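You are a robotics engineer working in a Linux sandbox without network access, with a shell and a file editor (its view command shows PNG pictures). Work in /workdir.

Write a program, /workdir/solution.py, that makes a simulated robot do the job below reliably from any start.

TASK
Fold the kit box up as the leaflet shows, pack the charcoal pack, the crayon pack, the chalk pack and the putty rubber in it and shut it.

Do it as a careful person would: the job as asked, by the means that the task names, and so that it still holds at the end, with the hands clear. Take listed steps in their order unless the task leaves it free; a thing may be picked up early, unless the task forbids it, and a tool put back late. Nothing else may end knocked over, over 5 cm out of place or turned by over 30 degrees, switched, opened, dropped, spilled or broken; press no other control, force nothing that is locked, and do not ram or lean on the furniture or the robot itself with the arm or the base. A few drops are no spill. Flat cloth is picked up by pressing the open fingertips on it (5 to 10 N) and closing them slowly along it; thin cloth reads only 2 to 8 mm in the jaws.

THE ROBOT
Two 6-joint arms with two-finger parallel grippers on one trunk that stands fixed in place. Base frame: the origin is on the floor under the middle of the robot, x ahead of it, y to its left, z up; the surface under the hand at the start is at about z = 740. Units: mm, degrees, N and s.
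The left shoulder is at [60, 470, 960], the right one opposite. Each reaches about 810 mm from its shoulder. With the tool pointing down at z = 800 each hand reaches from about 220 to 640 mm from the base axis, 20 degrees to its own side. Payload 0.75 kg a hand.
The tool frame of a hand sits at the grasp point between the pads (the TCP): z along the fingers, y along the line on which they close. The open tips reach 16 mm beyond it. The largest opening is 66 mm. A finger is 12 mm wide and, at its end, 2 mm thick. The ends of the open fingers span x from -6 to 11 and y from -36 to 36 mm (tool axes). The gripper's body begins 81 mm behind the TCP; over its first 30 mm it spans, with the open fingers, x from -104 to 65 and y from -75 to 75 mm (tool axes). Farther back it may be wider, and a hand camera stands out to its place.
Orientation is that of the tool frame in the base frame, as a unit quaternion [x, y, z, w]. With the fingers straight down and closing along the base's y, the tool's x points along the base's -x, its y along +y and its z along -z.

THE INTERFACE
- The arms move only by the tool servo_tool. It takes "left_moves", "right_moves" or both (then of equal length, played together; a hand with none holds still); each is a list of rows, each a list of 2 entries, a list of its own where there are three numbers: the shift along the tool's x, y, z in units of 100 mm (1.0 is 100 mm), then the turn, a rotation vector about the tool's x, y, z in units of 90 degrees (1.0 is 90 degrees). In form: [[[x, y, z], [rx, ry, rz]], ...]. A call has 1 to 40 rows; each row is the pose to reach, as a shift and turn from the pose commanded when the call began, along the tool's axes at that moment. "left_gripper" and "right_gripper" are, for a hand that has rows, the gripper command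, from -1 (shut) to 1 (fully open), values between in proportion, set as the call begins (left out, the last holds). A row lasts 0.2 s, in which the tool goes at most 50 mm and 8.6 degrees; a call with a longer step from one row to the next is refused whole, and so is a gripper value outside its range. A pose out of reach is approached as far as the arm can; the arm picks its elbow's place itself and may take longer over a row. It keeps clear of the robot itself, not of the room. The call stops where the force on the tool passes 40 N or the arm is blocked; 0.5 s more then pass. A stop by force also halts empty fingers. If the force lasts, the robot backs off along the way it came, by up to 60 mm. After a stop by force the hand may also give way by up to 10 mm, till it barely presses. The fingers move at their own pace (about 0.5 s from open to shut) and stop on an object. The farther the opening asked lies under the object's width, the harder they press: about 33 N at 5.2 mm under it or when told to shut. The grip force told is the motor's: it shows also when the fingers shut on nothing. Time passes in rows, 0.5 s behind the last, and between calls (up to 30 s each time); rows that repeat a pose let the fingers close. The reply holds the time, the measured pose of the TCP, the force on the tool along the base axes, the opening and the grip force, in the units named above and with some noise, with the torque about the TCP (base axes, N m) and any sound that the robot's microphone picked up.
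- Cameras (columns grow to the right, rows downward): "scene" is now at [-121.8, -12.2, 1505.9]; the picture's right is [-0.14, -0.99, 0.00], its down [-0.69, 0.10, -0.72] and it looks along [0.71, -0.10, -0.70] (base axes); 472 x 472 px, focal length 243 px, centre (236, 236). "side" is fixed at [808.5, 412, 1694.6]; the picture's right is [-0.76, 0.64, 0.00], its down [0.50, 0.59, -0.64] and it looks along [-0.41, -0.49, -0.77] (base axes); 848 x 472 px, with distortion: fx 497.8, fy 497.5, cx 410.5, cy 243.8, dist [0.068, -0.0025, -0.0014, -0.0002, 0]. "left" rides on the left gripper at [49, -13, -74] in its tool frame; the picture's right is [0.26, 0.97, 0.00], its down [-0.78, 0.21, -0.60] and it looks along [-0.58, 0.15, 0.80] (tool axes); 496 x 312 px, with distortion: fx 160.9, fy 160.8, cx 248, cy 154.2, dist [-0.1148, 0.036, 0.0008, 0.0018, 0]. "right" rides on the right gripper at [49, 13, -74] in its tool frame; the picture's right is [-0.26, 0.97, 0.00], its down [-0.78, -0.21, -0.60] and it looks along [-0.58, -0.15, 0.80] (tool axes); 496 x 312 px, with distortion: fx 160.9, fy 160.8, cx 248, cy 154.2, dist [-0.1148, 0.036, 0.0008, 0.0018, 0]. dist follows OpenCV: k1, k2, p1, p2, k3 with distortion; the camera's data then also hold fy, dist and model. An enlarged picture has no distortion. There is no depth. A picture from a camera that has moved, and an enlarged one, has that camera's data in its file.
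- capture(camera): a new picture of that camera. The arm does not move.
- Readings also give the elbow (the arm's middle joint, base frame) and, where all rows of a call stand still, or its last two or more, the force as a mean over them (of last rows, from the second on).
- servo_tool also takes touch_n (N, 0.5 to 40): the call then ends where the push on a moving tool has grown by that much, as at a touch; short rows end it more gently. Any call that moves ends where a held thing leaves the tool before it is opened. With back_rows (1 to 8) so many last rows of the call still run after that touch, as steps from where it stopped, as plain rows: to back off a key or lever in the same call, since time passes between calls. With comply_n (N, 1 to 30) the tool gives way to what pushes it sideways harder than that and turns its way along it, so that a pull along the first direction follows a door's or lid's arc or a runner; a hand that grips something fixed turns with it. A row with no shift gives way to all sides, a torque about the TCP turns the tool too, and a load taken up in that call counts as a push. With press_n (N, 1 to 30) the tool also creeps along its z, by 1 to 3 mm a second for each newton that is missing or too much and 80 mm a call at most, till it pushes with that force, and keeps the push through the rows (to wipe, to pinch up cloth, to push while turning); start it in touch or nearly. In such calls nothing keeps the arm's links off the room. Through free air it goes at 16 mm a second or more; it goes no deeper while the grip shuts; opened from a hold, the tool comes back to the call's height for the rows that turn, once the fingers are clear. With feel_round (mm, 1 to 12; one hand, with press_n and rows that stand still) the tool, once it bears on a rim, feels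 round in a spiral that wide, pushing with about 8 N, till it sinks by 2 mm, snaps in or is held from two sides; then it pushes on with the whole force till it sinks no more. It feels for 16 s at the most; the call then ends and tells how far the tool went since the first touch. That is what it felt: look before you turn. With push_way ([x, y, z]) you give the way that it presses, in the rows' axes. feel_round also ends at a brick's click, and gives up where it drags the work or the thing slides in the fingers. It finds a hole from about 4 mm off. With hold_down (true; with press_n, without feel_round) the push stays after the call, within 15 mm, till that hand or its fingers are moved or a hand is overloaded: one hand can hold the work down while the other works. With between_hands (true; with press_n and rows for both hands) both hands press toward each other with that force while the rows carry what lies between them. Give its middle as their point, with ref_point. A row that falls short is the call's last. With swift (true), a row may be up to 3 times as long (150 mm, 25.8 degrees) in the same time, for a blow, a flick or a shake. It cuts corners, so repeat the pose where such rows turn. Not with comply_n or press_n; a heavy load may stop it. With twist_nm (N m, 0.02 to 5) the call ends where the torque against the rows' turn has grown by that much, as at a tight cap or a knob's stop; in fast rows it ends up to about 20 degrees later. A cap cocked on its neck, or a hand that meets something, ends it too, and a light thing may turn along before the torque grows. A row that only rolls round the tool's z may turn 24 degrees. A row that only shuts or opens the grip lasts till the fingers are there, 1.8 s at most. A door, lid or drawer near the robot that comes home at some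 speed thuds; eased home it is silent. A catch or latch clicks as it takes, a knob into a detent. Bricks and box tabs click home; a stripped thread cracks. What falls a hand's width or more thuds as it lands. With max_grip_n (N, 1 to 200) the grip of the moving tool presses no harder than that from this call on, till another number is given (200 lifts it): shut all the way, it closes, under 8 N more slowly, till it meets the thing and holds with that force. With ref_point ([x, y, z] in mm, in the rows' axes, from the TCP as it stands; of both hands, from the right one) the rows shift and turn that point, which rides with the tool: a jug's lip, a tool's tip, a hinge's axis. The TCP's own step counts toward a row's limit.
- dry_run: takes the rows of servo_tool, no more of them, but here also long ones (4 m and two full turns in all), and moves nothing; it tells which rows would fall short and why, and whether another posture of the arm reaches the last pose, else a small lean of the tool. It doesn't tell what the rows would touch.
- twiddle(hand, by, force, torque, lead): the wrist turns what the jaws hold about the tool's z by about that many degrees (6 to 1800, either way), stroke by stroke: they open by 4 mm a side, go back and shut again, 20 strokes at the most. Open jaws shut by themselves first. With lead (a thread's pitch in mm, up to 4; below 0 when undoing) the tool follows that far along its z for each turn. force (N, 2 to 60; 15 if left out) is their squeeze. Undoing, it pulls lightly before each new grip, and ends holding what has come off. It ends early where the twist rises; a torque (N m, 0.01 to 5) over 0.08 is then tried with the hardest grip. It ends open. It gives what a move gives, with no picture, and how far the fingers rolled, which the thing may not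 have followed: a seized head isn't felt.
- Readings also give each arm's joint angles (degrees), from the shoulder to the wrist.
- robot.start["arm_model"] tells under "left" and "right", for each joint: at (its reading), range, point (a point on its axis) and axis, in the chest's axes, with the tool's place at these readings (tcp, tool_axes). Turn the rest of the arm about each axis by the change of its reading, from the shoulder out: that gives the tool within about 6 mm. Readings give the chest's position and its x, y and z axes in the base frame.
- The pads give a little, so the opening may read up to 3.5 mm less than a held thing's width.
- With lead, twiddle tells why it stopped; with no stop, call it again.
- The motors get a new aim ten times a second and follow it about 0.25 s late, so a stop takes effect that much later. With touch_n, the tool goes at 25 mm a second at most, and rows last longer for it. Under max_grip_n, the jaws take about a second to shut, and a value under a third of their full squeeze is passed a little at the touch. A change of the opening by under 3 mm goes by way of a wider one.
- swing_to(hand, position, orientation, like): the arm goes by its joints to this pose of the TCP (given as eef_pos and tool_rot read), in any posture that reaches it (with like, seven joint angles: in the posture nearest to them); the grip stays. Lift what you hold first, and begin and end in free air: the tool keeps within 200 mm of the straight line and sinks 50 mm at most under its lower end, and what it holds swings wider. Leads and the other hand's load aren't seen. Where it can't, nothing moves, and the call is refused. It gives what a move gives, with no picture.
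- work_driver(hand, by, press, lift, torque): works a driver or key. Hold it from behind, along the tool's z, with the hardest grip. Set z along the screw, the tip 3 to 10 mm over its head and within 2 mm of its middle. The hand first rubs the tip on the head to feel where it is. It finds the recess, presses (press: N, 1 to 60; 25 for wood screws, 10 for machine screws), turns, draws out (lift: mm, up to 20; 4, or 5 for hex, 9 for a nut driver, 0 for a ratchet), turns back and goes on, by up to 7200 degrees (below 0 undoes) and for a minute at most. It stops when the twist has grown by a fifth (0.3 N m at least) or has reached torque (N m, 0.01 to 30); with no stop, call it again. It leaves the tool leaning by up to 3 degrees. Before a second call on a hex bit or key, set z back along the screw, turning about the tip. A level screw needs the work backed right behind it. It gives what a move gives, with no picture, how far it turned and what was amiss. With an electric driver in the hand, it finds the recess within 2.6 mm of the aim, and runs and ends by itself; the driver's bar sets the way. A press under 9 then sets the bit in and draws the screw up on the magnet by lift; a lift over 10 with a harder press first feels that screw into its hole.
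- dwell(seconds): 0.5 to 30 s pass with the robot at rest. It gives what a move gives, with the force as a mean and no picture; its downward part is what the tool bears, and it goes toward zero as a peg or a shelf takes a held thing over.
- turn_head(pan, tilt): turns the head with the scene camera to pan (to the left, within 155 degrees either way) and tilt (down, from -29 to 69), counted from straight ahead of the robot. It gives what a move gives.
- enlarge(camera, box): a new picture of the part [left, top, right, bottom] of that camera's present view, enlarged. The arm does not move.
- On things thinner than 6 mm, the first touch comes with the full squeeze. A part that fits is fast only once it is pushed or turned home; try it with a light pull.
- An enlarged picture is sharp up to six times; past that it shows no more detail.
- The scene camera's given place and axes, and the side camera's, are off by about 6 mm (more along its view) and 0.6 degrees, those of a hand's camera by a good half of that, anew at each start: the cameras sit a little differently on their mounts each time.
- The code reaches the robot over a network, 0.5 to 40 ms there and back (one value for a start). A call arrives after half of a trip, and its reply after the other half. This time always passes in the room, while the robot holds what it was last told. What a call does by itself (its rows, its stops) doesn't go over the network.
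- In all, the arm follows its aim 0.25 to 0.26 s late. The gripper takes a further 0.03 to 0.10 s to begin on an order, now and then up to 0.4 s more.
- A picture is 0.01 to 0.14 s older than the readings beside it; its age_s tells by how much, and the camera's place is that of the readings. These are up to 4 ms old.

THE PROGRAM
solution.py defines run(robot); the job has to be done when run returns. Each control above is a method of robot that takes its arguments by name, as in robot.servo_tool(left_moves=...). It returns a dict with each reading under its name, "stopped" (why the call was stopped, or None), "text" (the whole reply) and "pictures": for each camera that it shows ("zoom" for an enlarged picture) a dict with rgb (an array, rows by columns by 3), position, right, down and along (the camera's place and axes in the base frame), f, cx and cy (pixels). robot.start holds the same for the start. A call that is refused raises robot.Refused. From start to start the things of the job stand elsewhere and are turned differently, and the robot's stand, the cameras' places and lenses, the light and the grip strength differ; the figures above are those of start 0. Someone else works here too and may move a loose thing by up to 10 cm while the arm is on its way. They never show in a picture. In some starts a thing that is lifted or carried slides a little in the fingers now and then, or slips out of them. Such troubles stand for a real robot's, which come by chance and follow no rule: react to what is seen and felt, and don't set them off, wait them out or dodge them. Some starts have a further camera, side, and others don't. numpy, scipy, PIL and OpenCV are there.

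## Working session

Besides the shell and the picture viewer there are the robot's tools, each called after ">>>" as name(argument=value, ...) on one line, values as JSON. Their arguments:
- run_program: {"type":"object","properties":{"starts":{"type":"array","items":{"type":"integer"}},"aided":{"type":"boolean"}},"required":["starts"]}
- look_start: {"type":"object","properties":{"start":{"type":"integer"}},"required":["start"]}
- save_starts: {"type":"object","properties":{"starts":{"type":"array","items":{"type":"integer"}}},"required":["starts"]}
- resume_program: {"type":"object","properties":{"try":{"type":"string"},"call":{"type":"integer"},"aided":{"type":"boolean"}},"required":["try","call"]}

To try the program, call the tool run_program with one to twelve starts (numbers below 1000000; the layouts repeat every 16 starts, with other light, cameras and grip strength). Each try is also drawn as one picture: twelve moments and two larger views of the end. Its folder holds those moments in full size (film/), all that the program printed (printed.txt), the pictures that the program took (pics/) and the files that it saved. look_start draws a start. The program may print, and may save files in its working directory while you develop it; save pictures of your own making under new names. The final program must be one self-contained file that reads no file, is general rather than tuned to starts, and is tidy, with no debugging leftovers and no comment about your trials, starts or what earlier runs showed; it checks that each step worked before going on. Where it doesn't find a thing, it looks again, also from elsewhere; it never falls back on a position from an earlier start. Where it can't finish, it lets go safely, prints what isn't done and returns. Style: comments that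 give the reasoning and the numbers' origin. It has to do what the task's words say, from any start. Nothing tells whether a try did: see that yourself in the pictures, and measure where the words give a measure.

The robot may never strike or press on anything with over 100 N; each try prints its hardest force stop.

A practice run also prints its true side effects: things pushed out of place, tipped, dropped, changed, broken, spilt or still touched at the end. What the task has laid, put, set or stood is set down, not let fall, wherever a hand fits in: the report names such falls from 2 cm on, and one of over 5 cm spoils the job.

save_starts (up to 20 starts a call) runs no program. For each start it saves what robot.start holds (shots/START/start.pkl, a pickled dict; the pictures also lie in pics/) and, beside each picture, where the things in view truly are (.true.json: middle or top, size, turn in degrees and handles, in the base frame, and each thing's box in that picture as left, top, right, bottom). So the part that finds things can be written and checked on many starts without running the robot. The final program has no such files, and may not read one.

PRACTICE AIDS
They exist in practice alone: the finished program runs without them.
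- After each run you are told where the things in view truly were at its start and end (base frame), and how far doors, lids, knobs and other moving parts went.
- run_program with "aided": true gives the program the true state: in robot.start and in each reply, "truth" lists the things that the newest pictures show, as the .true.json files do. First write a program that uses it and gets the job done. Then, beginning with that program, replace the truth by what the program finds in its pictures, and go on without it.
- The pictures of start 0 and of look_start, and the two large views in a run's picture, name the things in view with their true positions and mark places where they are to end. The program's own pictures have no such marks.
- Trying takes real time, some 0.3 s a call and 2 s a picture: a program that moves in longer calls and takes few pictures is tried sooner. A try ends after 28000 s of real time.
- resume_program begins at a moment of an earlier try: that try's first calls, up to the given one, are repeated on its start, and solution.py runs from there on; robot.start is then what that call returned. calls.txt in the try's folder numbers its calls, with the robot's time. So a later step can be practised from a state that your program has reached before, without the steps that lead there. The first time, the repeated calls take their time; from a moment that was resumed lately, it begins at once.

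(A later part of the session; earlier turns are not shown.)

```bash
cd /workdir && cat src/d_move.py src/e_job.py
```

```text
# ---------------------------------------------------------------------------------------------------- moving
OPEN = 66.
# A true pose of the TCP, with the force that the hand is to exert there.
Pose = namedtuple('Pose', 'p R push', defaults=[np.zeros(3)])
# A pack in a hand: spheres round it in the tool frame, its width between the pads, and the pose in which it was taken.
Load = namedtuple('Load', 'spheres width taken')


def tip_at(point, R, y=0., push=(0., 0., 0.)):
    """The pose that brings a fingertip (see fingertip) to a point."""
    return Pose(point - R @ fingertip(y), R, np.array(push, float))


def shifted(pose, by):
    """The pose moved by a vector, exerting no force."""
    return Pose(pose.p + by, pose.R)


def between(a, b, share):
    return Pose(a.p + share * (b.p - a.p), a.R @ turn(share * turn_of(a.R.T @ b.R)), a.push + share * (b.push - a.push))


def in_rows(start, way, shift, rotation):
    """Fills in a way (lists of one pose a hand) so that no row shifts or turns more than this, or adds over 6 N."""
    rows = [start]
    for station in way:
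        pairs = list(zip(rows[-1], station))
        count = int(np.ceil(max(max(1, np.linalg.norm(b.p - a.p) / shift, np.linalg.norm(b.push - a.push) / 6,
                                    np.linalg.norm(turn_of(a.R.T @ b.R)) / rotation) for a, b in pairs)))
        rows += [[between(a, b, (i + 1) / count) for a, b in pairs] for i in range(count)]
    return rows[1:]


class Hand:
    """One arm: what is read of it, where it is meant to be, and the command that brings it there."""

    def __init__(self, name, known):
        self.name, self.side, self.known = name, 1 if name == 'left' else -1, known
        self.opening = OPEN
        self.load = None
        self.play = np.zeros(6)          # which side of its friction band each joint was last driven to, -1 to 1

    def note(self, reply):
        self.read = arm_joints(self.side, np.array(reply[self.name + '_eef_pos'], float),
                               Rotation.from_quat(reply[self.name + '_tool_rot']).as_matrix())[0]
        self.width = reply[self.name + '_width']
        self.force = np.array(reply[self.name + '_ft_force'], float)

    @property
    def zero(self):
        return self.known.state[ARM_AT[self.name]:][:6]

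    @property
    def now(self):
        return Pose(*arm_chain(self.side, true_joints(self.side, self.read, self.zero))[:2])

    def restart(self):
        """Takes the arm's command to be where it stands, as at the start or after a stop."""
        self.aim, self.joints, self.play = self.now, self.read, np.zeros(6)
        self.sent = Pose(*arm_chain(self.side, self.read - joint_load(self.side, self.read)[0])[:2])
        self.adrift = True

    def command(self, pose):
        """The command for a true pose, ahead of it by what gravity, friction and the push take off the soft joints."""
        q = arm_joints(self.side, pose.p, pose.R)[0]
        _, _, axes, at = arm_chain(self.side, q)
        sag, friction = joint_load(self.side, q)
        q = q - self.zero - FLEX * sag
        self.play = np.clip(self.play + (q - self.joints) / .15, -1, 1)
        self.aim, self.joints = pose, q
        torque = np.sum(axes * np.cross(pose.p - at, pose.push), 1) / 1000
        return Pose(*arm_chain(self.side, q - sag + self.play * friction + torque / STIFFNESS)[:2])

    def margin(self, pose):
        return arm_joints(self.side, pose.p, pose.R)[1]

    def in_reach(self, pose):
        """The pose itself if the arm gets there with a little to spare, or else one close by."""
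        wrist = pose.p - WRIST_TO_TCP * pose.R[:, 2] - shoulder(self.side)
        q = arm_joints(self.side, pose.p - max(0, np.linalg.norm(wrist) - 594) * unit(wrist), pose.R)[0]
        return Pose(*arm_chain(self.side, np.clip(q, *JOINT_RANGE.T))[:2])

    def backed(self, pose):
        """The pose from which the hand comes down on the work and to which it withdraws: its tips clear the walls."""
        return self.in_reach(shifted(pose, 70 * UP - 15 * pose.R[:, 2]))

    def spheres(self, pose=None, opening=None):
        pose = pose or self.now
        centres, radii = hand_spheres(self.side, pose.p, pose.R, self.opening if opening is None else opening)
        if self.load is None:
            return centres, radii
        return np.vstack([centres, pose.p + self.load.spheres[0] @ pose.R.T]), np.r_[radii, self.load.spheres[1]]


class Rig:
    """Both arms, and what they must keep clear of."""

    def __init__(self, robot):
        self.robot, self.known = robot, Estimate()
        self.hands = Hand('left', self.known), Hand('right', self.known)
        self.leaflet = None              # a point of its foot, and the way from there into it
        self.table = PLATE[0], -800, 800             # its near, right and left edges
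        self.packs = {}                  # those that lie where they were last seen, by name
        self.stowed = {}                 # place and yaw in box axes of those that are in the box
        self.box_found = False
        self.clicks = 0
        for hand in self.hands:
            hand.note(robot.start)
            hand.restart()

    def call(self, control, **arguments):
        try:
            reply = getattr(self.robot, control)(**arguments)
        except self.robot.Refused as refusal:
            if control == 'servo_tool':
                for hand in self.hands:
                    hand.restart()
            raise Trouble('refused: %s' % refusal)
        self.clicks += sum(line.count('click') for line in reply['text'].split('\n') if line.startswith('heard'))
        if 'left_eef_pos' in reply:
            for hand in self.hands:
                hand.note(reply)
        return reply

    def other(self, hand):
        return self.hands[hand is self.hands[0]]

    def move(self, hand, way, opening=None, step=20., **options):
        """Moves a hand along straight lines through the poses, by step mm a row, and returns the last reply."""
        if opening is not None:
            hand.opening = opening
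            options[hand.name + '_gripper'] = float(np.clip(2 * opening / OPEN - 1, -1, 1))
        return self.move_together([hand], [[pose] for pose in way], step, **options)

    def move_together(self, hands, way, step=20., go_on=3, **options):
        """Like move, but each station of the way holds a pose for each of the hands."""
        poses = in_rows([hand.aim for hand in hands], way, step, 7.5)
        for i, hand in enumerate(hands):
            if min(hand.margin(row[i]) for row in poses) < min(-2, hand.margin(hand.aim) - 1):
                raise Trouble('a pose is out of reach')
        commands = in_rows([hand.sent for hand in hands], [[hand.command(pose) for hand, pose in zip(hands, row)]
                                                           for row in poses], 49, 8.5)     # the limits for a row
        for first in range(0, len(commands), 40):
            part = commands[first:first + 40]
            for i, hand in enumerate(hands):
                p, R, _ = hand.sent
                options[hand.name + '_moves'] = [
                    [((row[i].p - p) @ R / 100).tolist(), (turn_of(R.T @ row[i].R) / 90).tolist()] for row in part]
            reply = self.call('servo_tool', **options)
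            for hand, pose in zip(hands, part[-1]):
                hand.sent = pose
            if reply['stopped'] or 'as far as the arm can' in reply['text']:
                for hand in self.hands:
                    hand.restart()
                # Card that touches both fingers in passing counts as a held thing to the robot.
                if 'left the tool' in str(reply['stopped']) and go_on and hands[0].load is None:
                    done = np.argmin([np.linalg.norm(row[0].p - hands[0].aim.p) for row in poses])
                    return self.move_together(hands, poses[done:], step, go_on - 1, **options)
                raise Trouble(reply['stopped'] or 'a pose was not reached')
        return reply

    def grip(self, hand, opening, force=200):
        return self.move(hand, [hand.aim] * 4, opening, max_grip_n=force)

    def wait(self, seconds):
        return self.call('dwell', seconds=float(seconds))

    def room(self, spheres, box=None, touched=()):
        """Least gap from a hand to the table, the robot's plate, the leaflet and what else it is not to touch."""
        centres, radii = spheres
        fingers = 2 * len(FINGER)
        # The robot checks its commands against the plate, and they lie up to 10 mm beside the hand and 30 below it.
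        gaps = [np.min(centres[fingers:, 2] - radii[fingers:]) - TABLE,
                np.min(np.maximum(centres[:, 0] - PLATE[0] - 10, centres[:, 2] - PLATE[1] - 30) - radii)]
        gaps += [np.min(pack.gaps(spheres)) for name, pack in self.packs.items() if name not in touched]
        # A fingertip that is to slide on the table must not miss its edge.
        gaps += [tip[0] - self.table[0] - 8 for tip in centres[:fingers:len(FINGER)] if tip[2] < TABLE + 12]
        if self.box_found:
            card = (box or self.known.box).gaps(spheres)
            card[[name in touched for name in NAMES], :fingers] = np.inf
            gaps.append(np.min(card))
        return min(*gaps, self.leaflet_gap(spheres))

    def leaflet_gap(self, spheres):
        """The leaflet is 420 mm wide and 300 mm high, and leans back by about a quarter of its height."""
        if self.leaflet is None:
            return np.inf
        foot, into = self.leaflet
        off = spheres[0] - foot
        return np.min(np.max([.25 * off[:, 2] - off @ into, off[:, 2] - 300,
                              np.abs(off @ np.cross(UP, into)) - 220], 0) - spheres[1])

    def clearance(self, hand, pose, opening=None):
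        """Least gap from a hand at this pose to anything, the other arm included."""
        spheres = hand.spheres(pose, opening)
        return min(self.room(spheres), gap_between(spheres, self.other(hand).spheres()))

    def clearances(self, hand, pose, opening):
        """Gaps to the things, to the other arm, and from the fingertips to 14 mm over the table."""
        spheres = hand.spheres(pose, opening)
        return np.array([self.room(spheres), gap_between(spheres, self.other(hand).spheres()), pose.p[2] - TABLE - 30])

    def route(self, hand, goal, height, aside):
        """Poses to the goal, evenly by the joints, at this height over the table at least.

        With aside, the arm takes up its new posture that many degrees off to its own side, away from the other arm.
        """
        raised = [hand.in_reach(shifted(pose, max(0, TABLE + height - pose.p[2]) * UP)) for pose in (hand.aim, goal)]
        joints = [arm_joints(hand.side, pose.p, pose.R)[0] for pose in [hand.aim, *raised, goal]]
        if aside:
            pan = min(joints[1][0], joints[2][0], max(joints[1][0], joints[2][0]) - aside)
            joints[2:2] = [np.r_[pan, q[1:]] for q in joints[1:3]]
        poses = []
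        for a, b in zip(joints, joints[1:]):
            fine = [Pose(*arm_chain(hand.side, a + (b - a) * k)[:2]) for k in np.linspace(0, 1, 9)]
            count = int(np.ceil(8 * max(max(np.linalg.norm(d.p - c.p) / 42, np.linalg.norm(turn_of(c.R.T @ d.R)) / 7.4)
                                        for c, d in zip(fine, fine[1:])) - .05))
            poses += [Pose(*arm_chain(hand.side, a + (b - a) * (i + 1) / count)[:2]) for i in range(count)]
        return poses[:-1] + [goal]

    def travel(self, hand, goal, opening=None, height=0):
        """Goes through free air to a pose, by the lowest way that is clear."""
        wide = max(hand.opening, opening or 0)
        ends = np.array([self.clearances(hand, pose, wide) for pose in (hand.aim, goal)])
        if ends[1, 1] < 0:
            raise NoWay('the other hand is in the way')
        need = np.minimum(ends.min(0), 20) - 3
        for aside, over in product((0, 30), (height, 100, 140, 190, 260, 330)):
            poses = self.route(hand, goal, max(over, height), aside)
            if all(np.all(self.clearances(hand, pose, wide) >= need) for pose in poses):
                break
        else:
            raise NoWay('no clear way for the %s hand' % hand.name)
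        self.move(hand, poses, opening, step=45)
        if hand.adrift and self.clearance(hand, goal) > 40 and goal.p[2] > TABLE + 100:
            self.anchor(hand)

    def anchor(self, hand):
        """Rows are relative to the last command, so an unknown one is replaced here by an absolute one."""
        try:
            self.call('swing_to', hand=hand.name, position=hand.sent.p.tolist(),
                      orientation=Rotation.from_matrix(hand.sent.R).as_quat().tolist(),
                      like=np.insert(hand.read, 2, 0).tolist())
            hand.adrift = False
        except Trouble:
            pass

    def park(self, hand):
        """Beside the table's middle and high up, where the hand hides nothing from the scene camera."""
        q = arm_joints(hand.side, np.array([280., 540. * hand.side, 1030.]), about_y(180))[0]
        goal = Pose(*arm_chain(hand.side, np.r_[q[:5], np.clip(hand.joints[5], -120, 120)])[:2])
        if hand.adrift or np.linalg.norm(hand.aim.p - goal.p) > 20:
            self.travel(hand, goal)

    def park_both(self):
        try:
            self.park(self.hands[0])
        except NoWay:
            pass
        for hand in self.hands[::-1]:
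            self.park(hand)



# ---------------------------------------------------------------------------------------------------- folding
CARD_TOP = 2 * HALF
HOLD, FIRM = 18., 25.                                # N with which one hand holds the card down for the other
SLACK = 54.                                          # opening of a hand that folds with one finger
# A way for one hand to do something: poses to be checked, each with the box as it will be then, and their maker.
Plan = namedtuple('Plan', 'hand stations opening cost make', defaults=[None])


def held_for(angle):
    """A crease that is held for 8 s springs back to 0.63 of the angle, less 5 degrees."""
    return (angle + 5) / .63


def rest_after(held):
    return .63 * held - 5


def leaning(hand, point, leans, swings=(0,), headings=(0, 90, 180, 270)):
    """Orientations that lean toward the hand's shoulder or swing from there, each with a small cost."""
    for lean, swing, heading in product(leans, swings, headings):
        if lean or not swing:
            away = about_z(swing) @ unit((point - shoulder(hand.side)) * [1, 1, 0])
            yield tool_frame(away * sind(lean) - UP * cosd(lean), np.cross(UP, away)) @ about_z(heading), lean / 15


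def shut_tip(point, R, push=(0., 0., 0.)):
    """The pose that brings the lowest corner of the shut fingers' end (11 by 4 mm) down on a point."""
    return tip_at(point + (5.5 * abs(R[2, 0]) + 2 * abs(R[2, 1])) * UP, R, 0, push)


def against(point, normal, R, y=0., force=0., clear=0.):
    """The pose in which the foremost corner of a fingertip (or of both, if y is 0) pushes a point along the normal."""
    lead = 2 * abs(normal @ R[:, 1]) if y == 0 else 2 * max(0, np.sign(y) * normal @ R[:, 1])
    return tip_at(point - (5.5 * abs(normal @ R[:, 0]) + lead + clear) * normal, R, y, force * normal)


def tilted(toward, tilt, flip):
    """Fingers that point down and by this angle toward a level direction, and close along it."""
    return tool_frame(toward * sind(tilt) - UP * cosd(tilt), flip * (toward * cosd(tilt) + UP * sind(tilt)))


def along_table(rows, stage):
    """The values at a fractional row number."""
    return [np.interp(stage, range(len(rows)), column) for column in zip(*rows)]


class Handler(Watcher):
    """Chooses hands and postures, and has one hand hold the box while the other works on it."""
    failures = 0                         # of the present step; the more, the more another posture is left to chance

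    def ranked(self, plans, touched):
        """The plans within reach as (worth, plan, spheres), those with most room to joint limits and things first."""
        found = []
        for plan in plans:
            if all(plan.hand.margin(pose) > 0 for pose, _ in plan.stations):
                joints, margins = zip(*(arm_joints(plan.hand.side, pose.p, pose.R) for pose, _ in plan.stations))
                spheres = [plan.hand.spheres(pose, plan.opening) for pose, _ in plan.stations]
                room = min(self.room(each, box, touched) for each, (_, box) in zip(spheres, plan.stations))
                if room > -4 and np.all(np.abs(np.diff(joints, axis=0)) < 120):      # no joint passes its end between them
                    chance = self.dice.normal(0, min(self.failures, 3))
                    found.append((min(*margins, 10) + min(room, 15) - plan.cost + chance, plan, spheres))
        if not found:
            raise NoPlan('no hand can get there')
        return sorted(found, key=lambda entry: -entry[0])

    def best(self, plans, touched=()):
        return self.ranked(plans, touched)[0][1]

    def best_pair(self, strokes, touched, holds, pressed):
        """The stroke for one hand and the hold for the other that have most room, also to each other."""
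        strokes, holds, best = self.ranked(strokes, touched), self.ranked(holds, pressed), (-np.inf,)
        for (worth, stroke, spheres), (more, hold, fixed) in product(strokes[:60], holds):
            if hold.hand is not stroke.hand and worth + more + 20 > best[0]:
                gap = gap_between([np.concatenate(part) for part in zip(*spheres)], fixed[0])
                if gap > 2 and worth + more + min(gap, 20) > best[0]:
                    best = worth + more + min(gap, 20), stroke, hold
        if len(best) == 1:
            raise NoPlan('the two hands cannot get there together')
        return best[1:]

    def holds(self, panel, spots, boxes):
        """Ways to press a shut hand on a panel at one of the spots (u, v, cost), while the box passes these states."""
        for hand, (u, v, cost) in product(self.hands, spots):
            point = boxes[0].on(panel, u, v) + HALF * UP
            for R, more in leaning(hand, point, (0, 20, 35, 45), (0, 35, -35)):
                yield Plan(hand, [(shut_tip(point, R), box) for box in boxes], 0, cost + more)

    def make_room(self, plan):
        """Parks the other hand unless it is well clear of a plan for one hand."""
        hand, other = plan.hand, self.other(plan.hand)
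        poses = [pose for pose, _ in plan.stations]
        if min(gap_between(hand.spheres(pose), other.spheres()) for pose in poses + [hand.backed(poses[0])]) < 90:
            self.park(other)

    def bring(self, goals):
        """Takes hands to their goals (hand, pose, opening) in the order that is free, or else parks one first."""
        waiting = list(goals)
        for attempt in range(6):
            for goal in waiting:
                try:
                    self.travel(*goal)
                except NoWay:
                    continue
                waiting = [other for other in waiting if other is not goal]
                break
            else:
                in_the_way = self.other(waiting[attempt % len(waiting)][0])
                self.park(in_the_way)
                waiting = [goal for goal in waiting if goal[0] is not in_the_way] + [goal for goal in goals if goal[0] is in_the_way]
            if not waiting:
                return
        raise NoWay("the hands are in each other's way")

    def arrive(self, *goals):
        """Brings hands over the poses (hand, pose, opening) at which they are to touch the box."""
        self.bring([(hand, hand.backed(pose), opening) for hand, pose, opening in goals])
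        self.confirm(goals[0][0])

    def held_move(self, hand, hold, way, opening=None, step=10., hold_n=HOLD, **options):
        """Moves a hand while the other presses on the card and takes up most of the sideways push."""
        if opening is not None:
            hand.opening = opening
            options[hand.name + '_gripper'] = float(np.clip(2 * opening / OPEN - 1, -1, 1))
        holder = self.other(hand)
        friction = holder.force + holder.aim.push

        def holding(pose):
            """With up to 15 N of friction in it, the force that is read has to stay under the 40 N that stop the robot."""
            aside = -.6 * pose.push * [1, 1, 0]
            most = np.sqrt(max(35 ** 2 - np.sum((friction - aside)[:2] ** 2), 0)) - friction[2]
            return hold._replace(push=aside - np.clip(most, 14, hold_n) * UP)

        return self.move_together([hand, holder], [[pose, holding(pose)] for pose in way], step, **options)

    def take_places(self, stroke, hold, first):
        """Brings the holding hand down on the card and the other to the first pose of its stroke."""
        spot = hold.stations[0][0]
        self.arrive((hold.hand, spot, 0), (stroke.hand, first, stroke.opening))
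        self.move_together([stroke.hand, hold.hand], [[shifted(first, 8 * UP), shifted(spot, 8 * UP)], [first, spot]], 18)
        self.held_move(stroke.hand, spot, [first])
        return spot

    def let_go(self):
        self.move_together(self.hands, [[shifted(hand.aim, 0) for hand in self.hands],
                                        [hand.backed(hand.aim) for hand in self.hands]], 25)

    def plan_drag(self, box, goal):
        """For each hand the poses in which it slides its end of the box to the goal."""
        stages, ways = [box.toward(goal, k) for k in np.linspace(0, 1, 4)], []
        for hand in self.hands:
            along = (200, 300)
            if hand.side * box.way(0, -1)[1] > 0:
                along = (-130, -60) if box.angles['front'] < 8 else (-40, 10)
            plans = [Plan(hand, [(shut_tip(b.at(u, v, CARD_TOP), about_z(b.yaw - stages[1].yaw) @ R), b) for b in stages],
                          0, cost + abs(u) / 25 + (v in (-60, 200)))
                     for u, v in product((-55, 0, 55), along) for R, cost in leaning(hand, stages[1].at(u, v), (0, 15, 30))]
            ways.append([pose for pose, _ in self.best(plans, ['base', 'front', 'lid']).stations])
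        return ways

    def tow(self, goal):
        """Slides the box to a place by its front wall, for when the packs leave no room for a hand on the base."""
        stages = [self.known.box.toward(goal, k) for k in np.linspace(0, 1, 4)]
        plan = self.best([Plan(hand, [(tip_at(b.at(u, -98, 34), tilted(b.way(0, 1), 0, flip) @ about_y(lean)), b) for b in stages],
                               30, abs(lean) / 10 + abs(u) / 20)
                          for hand, u, flip, lean in product(self.hands, (0, 40, -40), (1, -1), (0, 18, -18, 32, -32))],
                         ['front', 'top', 'inner'])
        hand, way = plan.hand, [pose for pose, _ in plan.stations]
        self.make_room(plan)
        self.arrive((hand, way[0], plan.opening))
        self.move(hand, way[:1], step=12)
        self.grip(hand, 0)
        self.move(hand, way + way[-1:] * 3, step=8)
        self.grip(hand, plan.opening)
        self.move(hand, [hand.backed(hand.aim)])
        self.known.place_box(*goal.origin[:2], goal.yaw, 15)

    def drag(self, goal):
        """Slides the box to a place under one shut hand at each end; fingers hold better on card than card on table."""
        ways = self.plan_drag(self.known.box, goal)
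        self.arrive(*((hand, way[0], 0) for hand, way in zip(self.hands, ways)))
        rows = list(zip(*ways))
        self.move_together(self.hands, [[shifted(pose, 8 * UP) for pose in rows[0]], rows[0]], step=15)
        pulls = [6 * unit(way[-1].p - way[0].p + 1e-6) * min(1, np.linalg.norm(way[-1].p - way[0].p) / 10) for way in ways]
        self.move_together(self.hands, [[pose._replace(push=-15 * UP) for pose in rows[0]]] + [
            [pose._replace(push=pull - 15 * UP) for pose, pull in zip(row, pulls)] for row in rows], step=10)
        for _ in range(2):               # the soft arms lag behind
            pulls = [pull + (pose.p - hand.now.p) * [1, 1, 0] for pull, pose, hand in zip(pulls, rows[-1], self.hands)]
            self.move_together(self.hands, [[pose._replace(push=pull - 15 * UP) for pose, pull in zip(rows[-1], pulls)]] * 2)
        self.let_go()
        self.known.place_box(*goal.origin[:2], goal.yaw, 15)
```

```bash
cd /workdir && cat src/f_fold.py
```

```text
WIDTH = {'side+': 53, 'side-': 53, 'wing+': 45, 'wing-': 45, 'flap': 45, 'inner': 52}      # from crease to free edge
TILT = 27.
PRESS = 25.
# A crease is stiff for its first 15 degrees and then gives way at a steady torque, so of several creases in a row
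# only the most loaded one bends.  The tables give angles of the front wall, its top and the inner wall.
FRONT = 'front', 'top', 'inner'
LIFT = [(0, 1, 4), (10, 5, 9), (25, 8, 13), (50, 7, 12), (82, 5, 10)]       # with the edge on one finger's pad
# Under one fingertip; with how far from its crease the inner wall is touched, the tool's tilt, and the push.  The top
# has to press the ears down, and takes more load than the inner crease only as long as the tip is close to that.
ROLL = [(0, 1, 7, 13, 50, 0), (66, 3, 8, 13, 48, 3), (91, 5, 10, 13, 45, 6), (91, 45, 12, 12, 38, 14),
        (91, 94, 14, 12, 22, 16), (91, 80, 12, 33, 22, 3), (91, 95, 22, 35, 18, 7), (90, 96, 38, 38, 12, 8),
        (89, 96, 52, 41, 3, 9), (89, 96, 64, 44, -6, 11)]


def stands(box):
    """Whether the front wall is up; unless the inner wall is down behind it, it springs back to about 50 degrees."""
    return box.angles['front'] > 75


def sprung(box):
    """Whether the front wall has been rolled, and has sprung open with some 55 degrees left in each crease."""
    return not stands(box) and box.angles['top'] + box.angles['inner'] > 80


class Folder(Handler):
    front_home = False

    def spots(self, name):
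        """Places along a crease at which to take its panel, with their costs."""
        reach = 0 if name == 'inner' else 60 if 'side' in name else 30
        return [(spot, abs(spot) / 15) for spot in range(-reach, reach + 1, 30)]

    def anchors(self, name, boxes):
        """Ways to hold the box down while a panel at one of its ends is folded, and the panels that are touched in it."""
        if self.front_home:              # the packs may cover the base by now
            return self.holds('top', [(u, -158, abs(u) / 40) for u in (0, 40, -40, 70, -70)], boxes), NAMES[:10]
        end = np.sign(PANELS[name][1][1])
        spots = [(u, -end * v, abs(u) / 30 + v / 30) for u, v in product((0, 40, -40), (0, 30, 55))]
        return self.holds('base', spots, boxes), ['base']

    def plan_crack(self, box, name):
        hinge, out, _ = box.crease(name)
        span = WIDTH[name] + 10

        def maker(spot, flip, lean):
            def pose(tilt, inward=0., down=0., shove=0.):
                """The tool is tilted about the inner fingertip, which stands 11 mm inside the crease."""
                tip = hinge + spot * np.cross(UP, out) - (11 + inward) * out + (HALF + 5.5 * abs(sind(lean))) * UP
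                return tip_at(tip, tilted(out, tilt, flip) @ about_y(lean), -flip * span / 2, -down * UP - shove * out)
            return pose

        return self.best([Plan(hand, [(make(-4, -7), box), (make(TILT, TILT / 5), box)], span, abs(lean) / 6 + cost, make)
                          for hand, (spot, cost), flip, lean in product(self.hands, self.spots(name), (1, -1), (0, 12, -12))
                          for make in [maker(spot, flip, lean)]], NAMES)

    def crack(self, name):
        """Gives a flat panel a first bend, after which its edge stays high enough for a fingertip to get under it.

        One fingertip presses the card down beside the crease, the other is closed on the cut edge and takes it up by
        friction as the tool tilts.  The edge slips at about 1.5 degrees for each newton on it, and 30 degrees are
        needed.  So the hand also shoves the box along the table: then the friction of the arm's joints cannot take
        the force off the edge.
        """
        box = self.known.box
        plan = self.plan_crack(box, name)
        hand, pose, span, out = plan.hand, plan.make, plan.opening, box.crease(name)[1]
        level = -np.degrees(np.arcsin(CARD_TOP / span))              # one tip on the card, the other on the table
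        start, seat = (shifted(pose(level - 2, inward), span * sind(2) * UP) for inward in (-7, 0))
        self.make_room(plan)
        self.arrive((hand, start, span))
        # The outer tip first runs along the table against the edge, which puts the inner one right whatever the error.
        self.move(hand, [shifted(start, 7 * UP), start], step=14)
        self.move(hand, [start._replace(push=-2 * UP), seat._replace(push=-2 * UP - 3 * out)], step=4)
        self.move(hand, [pose(level - 1, 0, 4, 3), pose(level - 1, 0, PRESS, 6)])
        down = PRESS + np.clip(PRESS - 1 - hand.force[2], 0, 12)     # a stretched arm loses much of it to friction
        # The load passes to the inner tip while the fingers close slowly, so that the outer one bites low on the edge.
        self.move(hand, [pose(tilt, 0, down, 8) for tilt in np.linspace(level - .7, level + 2, 6)], span - 18, max_grip_n=4)
        tilts = np.r_[level + 2:3:.7, 3:TILT:1.4, [TILT] * 8]
        way = [pose(tilt, tilt / 5, down, 10) for tilt in tilts]
        self.move(hand, way[:8], span - 22, max_grip_n=15)
        self.move(hand, way[8:])
        self.trace(hand, 'tilted', name, True)
        slipped = hand.width < WIDTH[name] - 10
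        self.move(hand, [shifted(hand.now, 0)._replace(push=-5 * UP)])
        self.move(hand, [shifted(hand.aim, 0), shifted(hand.aim, 12 * UP)], span, max_grip_n=200)
        self.move(hand, [hand.backed(hand.aim)])
        self.known.set_crease(name, 2 if slipped else 11, 4)

    def plan_sweep(self, box, name, held):
        (hinge, out, _), parent = box.crease(name), PANELS[name][0]

        def maker(spot, flip, lean, tilt):
            R = tilted(-out, tilt, -flip) @ about_y(lean)
            face = out * sind(tilt + 4) + UP * cosd(tilt + 4)            # the pad leans out by 4 degrees

            def pose(angle, along=0., across=0.):
                """The fingertip reaches 13 mm past the edge, and pushes along the panel and across it."""
                e, n = out * cosd(angle) + UP * sind(angle), UP * cosd(angle) - out * sind(angle)
                tip = hinge + spot * np.cross(UP, out) + WIDTH[name] * e - HALF * n - 13 * (face if angle < 86 - tilt else e)
                tip[2] = max(tip[2], TABLE)
                return tip_at(tip + 5.5 * abs(sind(lean)) * (face if angle < 90 else -n), R, flip * SLACK / 2,
                              across * n - along * e)
            return pose

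        stages = [(angle, box.but({name: angle})) for angle in (40, 75, 110, held) if angle > box.angles[name]]
        strokes = [Plan(hand, [(shifted(make(box.angles[name]), 10 * out), box)] + [(make(angle), b) for angle, b in stages],
                        SLACK, abs(lean) / 10 + cost + (14 - tilt) / 5, make)
                   for hand, (spot, cost), flip, lean, tilt
                   in product(self.hands, self.spots(name), (1, -1), (0, 20, -20, 35, -35), (7, 14))
                   for make in [maker(spot, flip, lean, tilt)]]
        # The other hand presses on the neighbouring panel, clear of where this one comes down.
        (u, v), (du, dv) = PANELS[name][1:3]
        spots = [(u - far * du + aside * dv, v - far * dv + aside * du, far / 30 + abs(aside) / 15)
                 for far, aside in product((75, 110, 140), (0, 30, -30, 55, -55, 78, -78))]
        return self.best_pair(strokes, [n for n in NAMES if hangs_on(n, name)] + [parent],
                              self.holds(parent, spots, [box] + [b for _, b in stages]), [parent])

    def sweep(self, name, wanted, held):
        """Bends a panel on over with the pad of one finger, so far that it springs back to the wanted angle."""
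        box = self.known.box
        stroke, hold = self.plan_sweep(box, name, held)
        hand, pose, out, start = stroke.hand, stroke.make, box.crease(name)[1], box.angles[name]
        spot = self.take_places(stroke, hold, shifted(stroke.stations[0][0], UP))
        arc = np.linspace(start, held, int((held - start) / 8) + 2)
        force = 14.
        self.held_move(hand, spot, [pose(angle, 5 * (angle < 55), min(2 + (angle - start) / 7, force)) for angle in arc], step=8)
        for _ in range(4):
            miss = (pose(held).p - hand.now.p) @ (UP * cosd(held) - out * sind(held))
            force = np.clip(force + miss, 0, 26)
            self.held_move(hand, spot, [pose(held, 0, force)] * (14 if 'side' in name else 7))
        self.trace(hand, 'held %.0f by %.1f N' % (held, force), name, True)
        self.held_move(hand, spot, [pose(angle) for angle in np.linspace(held, wanted - 15, 7)], step=14)
        self.let_go()
        self.known.set_crease(name, wanted, 12)
        for ear in CREASES:
            if PANELS[ear][0] == name:           # their feet were pressed on the front and back walls
                self.known.set_crease(ear, -18, 15)

    def plan_ear(self, box, name, held):
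        hinge, out, inward = box.crease(name)
        rise, start = np.cross(out, inward) * np.sign(np.cross(out, inward)[2]), box.angles[name]

        def maker(swings, lean, flip):
            def pose(angle, force=0., clear=0.):
                """A high push would tip the side wall in, and the ear's foot would catch in the next crease."""
                e, n = out * cosd(angle) + inward * sind(angle), inward * cosd(angle) - out * sind(angle)
                swing, far = np.interp(angle, (25, 100), swings), np.interp(angle, (25, 70), (52, 46))
                R = tilted(-out * cosd(swing) - unit(inward * [1, 1, 0]) * sind(swing), lean, flip)
                return against(hinge - 17 * rise + far * e - HALF * n, n, R, 0, force, clear)
            return pose

        stages = [(angle, box.but({name: angle})) for angle in (25, 60, 100, held) if angle > start]
        strokes = [Plan(hand, [(make(start, 0, 18), box)] + [(make(angle), b) for angle, b in stages], 0,
                        (first + 40) / 4 + abs(last - 20) / 10 + (lean - 33) / 5, make)
                   for hand, first, last, lean, flip in product(self.hands, (-40, -25, -10, 5), (0, 20), (33, 42), (1, -1))
                   for make in [maker((first, last), lean, flip)]]
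        strokes = [plan for plan in strokes if self.room(plan.hand.spheres(plan.stations[0][0], 0), box, ['front', 'back']) > 2]
        return self.best_pair(strokes, [name, PANELS[name][0], 'base', 'front', 'back', *self.stowed],
                              *self.anchors(name, [b for _, b in stages[-2:]]))

    def fold_ear(self, name, wanted, held):
        """Pushes an ear round its upright crease with the shut fingers, tips first."""
        box = self.known.box
        stroke, hold = self.plan_ear(box, name, held)
        hand, pose, start = stroke.hand, stroke.make, box.angles[name]
        spot = self.take_places(stroke, hold, stroke.stations[0][0])
        force = 5.
        self.held_move(hand, spot, [pose(angle, force * (angle - start) / (held - start))
                                    for angle in np.linspace(start, held, int((held - start) / 8) + 2)])
        for _ in range(4):
            miss = (pose(held).p - hand.now.p) @ pose(held, 1).push
            force = np.clip(force + miss, -4, 14)
            self.held_move(hand, spot, [pose(held, force)] * 7)
        self.trace(hand, 'held %.0f by %.1f N' % (held, force), [name, PANELS[name][0]], True)
        self.held_move(hand, spot, [pose(angle) for angle in np.linspace(held, wanted - 25, 6)], step=14)
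        self.let_go()
        self.known.set_crease(name, wanted, 10)
        self.unsettle(PANELS[name][0])

    def unsettle(self, *names):
        """A push on a neighbour moves a crease within its play of some 8 degrees."""
        self.known.loosen(names, 4)

    def plan_hook(self, box, name):
        hinge, out, inward = box.crease(name)
        rise, start = np.cross(out, inward) * np.sign(np.cross(out, inward)[2]), box.angles[name]

        def maker(R):
            def pose(angle, force=0., clear=0.):
                """13 mm behind their end the shut fingers are about 14 mm thick either way; there they meet the top edge."""
                e, n = out * cosd(angle) + inward * sind(angle), inward * cosd(angle) - out * sind(angle)
                return tip_at(hinge + 24 * rise + 33 * e - (9 + clear) * n + 14 * R[:, 2], R, 0, force * n)
            return pose

        strokes = [Plan(hand, [(make(start, 0, 14), box), (make(20), box.but({name: 20}))], 0, cost, make)
                   for hand in self.hands for R, cost in leaning(hand, hinge, (0, 15, 28, 38), (0, 30, -30))
                   for make in [maker(R)]]
        return self.best_pair(strokes, [name], *self.anchors(name, [box]))

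    def hook_ear(self, name):
        """Draws an ear that is bent backward in by its top edge; from behind it, the hand would be out of reach."""
        box = self.known.box
        stroke, hold = self.plan_hook(box, name)
        hand, pose = stroke.hand, stroke.make
        spot = self.take_places(stroke, hold, stroke.stations[0][0])
        self.held_move(hand, spot, [pose(angle, 3) for angle in np.r_[box.angles[name]:20:8, [20] * 12]])
        self.trace(hand, 'hooked', [name], True)
        self.held_move(hand, spot, [pose(-5, 0, 3)])
        self.let_go()
        self.known.set_crease(name, 0, 10)
        self.unsettle(PANELS[name][0])

    def plan_square(self, box):
        def plans(name):
            hinge, out, _ = box.crease(name)
            away = (WIDTH[name] * max(cosd(box.angles[name]), 0) + 14) * out
            for hand, v, tilt, flip, lean in product(self.hands, (0, 50, -50), (0, 12), (1, -1), (0, 20, -20)):
                # The finger's back slopes by 22 degrees, and meets the wall's top edge 15 mm over the tip.
                point = hinge + v * np.cross(UP, out) + 38 * UP + (15 * sind(22 - tilt) - 5) * out
                pose = against(point, -out, tilted(-out, tilt, flip) @ about_y(lean))
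                yield Plan(hand, [(pose, box), (shifted(pose, away), box)], 0, abs(v) / 30 + abs(lean) / 10)

        return self.best_pair(plans('side+'), NAMES, plans('side-'), NAMES)

    def square_sides(self):
        """Pushes both sides upright at once.  A crease has some 8 degrees of play, which folding the ears takes up
        outward; then the ears stand too high for the front to be rolled over them."""
        plans = self.plan_square(self.known.box)
        hands, (inner, outer) = [plan.hand for plan in plans], zip(*([pose for pose, _ in plan.stations] for plan in plans))
        self.arrive(*((hand, pose, 0) for hand, pose in zip(hands, outer)))
        self.move_together(hands, [outer], 18)
        self.move_together(hands, [inner] * 4, 6)
        for hand in hands: self.trace(hand, 'squared', ['side+', 'side-'], True)
        self.move_together(hands, [outer])
        self.let_go()
        for name in ('side+', 'side-'):
            self.known.set_crease(name, 90, 2)

    def plan_raise(self, box):
        inward = box.way(0, 1)
        pad = UP * sind(41) - inward * cosd(41)                          # up along the lower finger's pad

        def maker(u, flip, lean):
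            def lift(stage, along=0., across=0.):
                """Pose with the inner wall's edge on the lower finger's pad, and the box as it is then."""
                b = box.but(dict(zip(FRONT, along_table(LIFT, stage))))
                edge, (_, to_crease, normal) = b.on('inner', u, -213, -HALF), b.frames['inner'][0].T
                tip = edge + 14 * to_crease if to_crease[2] < -pad[2] else edge - min(14, (edge[2] - TABLE - 1) / pad[2]) * pad
                return tip_at(tip + 5.5 * abs(sind(lean)) * pad, tilted(inward, 45, flip) @ about_y(lean), -flip * SLACK / 2,
                              along * to_crease + across * normal), b
            return lift

        strokes = [Plan(hand, [(shifted(lift(0)[0], -12 * inward), box), lift(2), lift(4)], SLACK, abs(lean) / 6 + abs(u) / 15, lift)
                   for hand, u, flip, lean in product(self.hands, (0, 15, -15), (1, -1), (0, 12, -12))
                   for lift in [maker(u, flip, lean)]]
        return self.best_pair(strokes, NAMES, *self.anchors('front', [b for _, b in strokes[0].stations]))

    def raise_front(self):
        """Lifts the front wall by the inner wall's edge, so far that both fingers can then get behind it."""
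        box = self.known.box
        stroke, hold = self.plan_raise(box)
        hand, lift, inward = stroke.hand, stroke.make, box.way(0, 1)
        spot = self.take_places(stroke, hold, stroke.stations[0][0])
        names = ['front', 'top', 'inner', 'front ear+', 'front ear-', 'side+', 'side-']
        self.held_move(hand, spot, [lift(0, 3)[0]], step=2.5)            # the flat card is hard to a push along it
        self.held_move(hand, spot, [lift(k, 3 * (k < 1.5), 1 + 1.5 * k)[0] for k in np.linspace(0, 2, 9)], step=6)
        self.trace(hand, 'lift 2', names, True)
        self.held_move(hand, spot, [lift(k, 0, 1 + 1.5 * k)[0] for k in np.r_[2:4:.25, [4] * 20]])
        self.trace(hand, 'lift 4', names, True)
        self.held_move(hand, spot, [lift(3)[0], lift(2.6)[0], shifted(lift(2.6)[0], -50 * inward)], step=20)
        self.let_go()
        for name, angle in zip(FRONT, (42, 1, 9)):
            self.known.set_crease(name, angle, 8)

    def pincher(self, box, u, flip, lean):
        def pinch(v, height, opening, down=0., out=0.):
            """The fingers straddle the front wall, leaning in so that the inner one touches with its tip at v."""
            R = tilted(box.way(0, 1), -8, flip) @ about_y(lean)
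            return tip_at(box.at(u, v, height + 5.5 * abs(sind(lean))), R, flip * opening / 2, box.way(0, -out, -down))
        return pinch

    def propper(self, box, u, flip, lean):
        def prop(angle, clear=0.):
            """Pose and box with the lower fingertip on the front wall, and the upper one over the inner wall."""
            b = box.but({'front': angle})
            point = b.on('front', u, np.interp(angle, (50, 90), (-144, -135)), -HALF)
            return against(point, b.frames['front'][0][:, 2], tilted(box.way(0, 1), 48, flip) @ about_y(lean),
                           -flip * 30, 0 if clear else 5, clear), b
        return prop

    def plan_roll(self, box):
        """A wall that stands has been rolled before and is only seated again."""
        inward, start = box.way(0, 1), [box.angles[name] for name in FRONT]
        table = [(*np.maximum(row[:3], np.minimum(start, (91, 60, 45) if i else 180)), *row[3:]) for i, row in enumerate(ROLL)]

        def roller(box, u, flip, lean):
            def roll(stage, more=0., clear=0.):
                """Pose, box and opening with the upper tip on the inner wall and the lower behind the front wall."""
                *angles, far, tilt, force = along_table(table, stage)
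                b = box.but(dict(zip(FRONT, angles)))
                point, normal = b.on('inner', u, -161.4 - far, -HALF), b.frames['inner'][0][:, 2]
                opening = np.interp(stage, (2, 2.01, 4, 4.01, 6, 6.01), (34, 26, 26, 46, 46, 40))
                pose = against(point, normal, tilted(inward, tilt, flip) @ about_y(lean), flip * opening / 2, force + more, clear)
                # Once the inner wall is level, the push on it no longer holds the front wall up.
                return pose._replace(push=pose.push + np.interp(stage, (3, 4, 5, 6), (0, 7, 4, 0)) * inward), b, opening
            return roll

        strokes, seated = [], box.but(dict.fromkeys(FRONT, 90))
        for hand, u, flip, lean in product(self.hands, (0, 20, -20), (1, -1), (0, 15, -15)):
            roll, prop, pinch = (make(box, u, flip, lean) for make in (roller, self.propper, self.pincher))
            first, *later = ([prop(start[0], 6), prop(90), roll(7)[:2]] if sprung(box) else
                             [(roll(0, 0, 20)[0], box)] + [roll(stage)[:2] for stage in (2, 4, 7)])
            stations = [] if stands(box) else [(shifted(first[0], -45 * first[0].R[:, 2]), box), first, *later]
            strokes.append(Plan(hand, stations + [(pinch(-76, 5, 40), seated), (pinch(-93.5, 5, 24), seated)],
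                                40, abs(lean) / 6 + abs(u) / 15, (roll, prop, pinch)))
        return self.best_pair(strokes, NAMES, *self.anchors('front', [box, seated]))

    def roll_front(self):
        """Raises the front wall, and rolls its top and the inner wall over the ears till the tabs are home."""
        box = self.known.box
        stroke, hold = self.plan_roll(box)
        hand, (roll, prop, pinch) = stroke.hand, stroke.make
        spot = self.take_places(stroke, hold, stroke.stations[0][0])

        def follow(stages, more=0.):
            self.held_move(hand, spot, [roll(stage, more)[0] for stage in stages], roll(stages[-1])[2], hold_n=FIRM, max_grip_n=200)

        if sprung(box):                  # a push on the bent inner wall would jam it on the ears
            self.held_move(hand, spot, [stroke.stations[1][0]], 60, step=18)
            self.held_move(hand, spot, [prop(angle)[0] for angle in np.r_[box.angles['front']:90:6, [90] * 3]], hold_n=FIRM)
            self.trace(hand, 'propped', FRONT, True)
            follow([6, 6])
            self.trace(hand, 'slid', FRONT, True)
        elif not stands(box):
            self.held_move(hand, spot, [stroke.stations[1][0]], roll(0)[2], step=18)
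            follow(np.linspace(0, 2, 8))
            self.trace(hand, 'upright', FRONT + ('front ear+', 'front ear-', 'side+', 'side-'), True)
            follow(np.linspace(2.1, 4, 12))
            more, (pose, bent, _) = 0., roll(4)
            for _ in range(5):
                self.trace(hand, 'top by %.0f' % more, FRONT + ('front ear+', 'front ear-', 'side+', 'side-'), True)
                miss = (pose.p - hand.now.p) @ bent.frames['inner'][0][:, 2]
                if miss < 2:
                    break
                more = min(more + miss, 8)
                follow([4] * 9, more)
            follow([4.5, 5, 5.5, 6])
            self.trace(hand, 'slid', FRONT, True)
        if not stands(box):
            follow([6.5, 7, 7.5, 8, 8.5, 9, 9, 9])
            self.trace(hand, 'rolled', FRONT, True)
        self.seat_front(hand, spot, pinch)

    def seat_front(self, hand, spot, pinch):
        """The tabs scrape the base from 21 degrees on, and only a pinch at the wall's foot gets them over their slots.

        The pinch also keeps them from dropping, so then one fingertip holds the wall there and strokes it down.
        """
        go = partial(self.held_move, hand, spot, step=4, hold_n=FIRM)
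        go([pinch(-76, 4, 40, 8, 8)] * 3, 40, max_grip_n=200)
        self.trace(hand, 'low', FRONT, True)
        go([pinch(v, 5, v + 107.5, 2, 10) for v in (-76, -81, -87, -92) + (-93.5,) * 6], 0, step=7)
        self.trace(hand, 'pinched', FRONT, True)
        go([pinch(-93.5, 6, 14, 0, 18)] * 2)
        go([pinch(-93.5, 6, 24, 0, 18)] * 4 + [pinch(-93.5, 6, 24, 10, 22)] * 8 + [pinch(-93.5, 3, 24, 14, 22)] * 6, 24, step=6)
        self.trace(hand, 'one finger', FRONT, True)
        for _ in range(3):
            if self.clicks < 2:
                go([pinch(-93.5, 3, 24, 0, 7)] + [pinch(-93.5, 17, 24, -4, 7)] * 3 + [pinch(-93.5, 17, 24, 0, 22)] * 3
                   + [pinch(-93.5, 11, 24, 14, 22)] * 6 + [pinch(-93.5, 3, 24, 14, 22)] * 3, step=3)
                self.trace(hand, 'stroked', FRONT, True)
        go([pinch(-93.5, 5, 24)] * 2)
        go([hand.aim] * 2 + [hand.backed(hand.aim)], OPEN, step=20)
        self.let_go()
        for name, angle in zip(FRONT, (90, 80, 100)):
            self.known.set_crease(name, angle, 8)

    def plan_press(self, box):
        return self.best([Plan(hand, [(tip_at(box.at(0, -96.5, 58), R), box)], 30, abs(tilt) / 3)
                          for hand, tilt, flip in product(self.hands, (0, 12, -12), (1, -1))
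                          for R in [tilted(box.way(1, 0), 0, flip) @ about_y(tilt)]], NAMES)

    def press_front(self):
        """Presses on the front wall's top with both fingertips, which takes the tabs through their slots."""
        plan = self.plan_press(self.known.box)
        hand, top = plan.hand, plan.stations[0][0]
        self.make_room(plan)
        self.arrive((hand, shifted(top, -30 * UP), plan.opening))
        self.move(hand, [shifted(top, 10 * UP), top], step=12)
        for force in (14, 28):
            self.move(hand, [top._replace(push=-force * UP)] * 4)
        self.trace(hand, 'pressed', FRONT, True)
        self.move(hand, [top, hand.backed(top)])
        for name in FRONT:
            self.known.set_crease(name, 90, 4)
```

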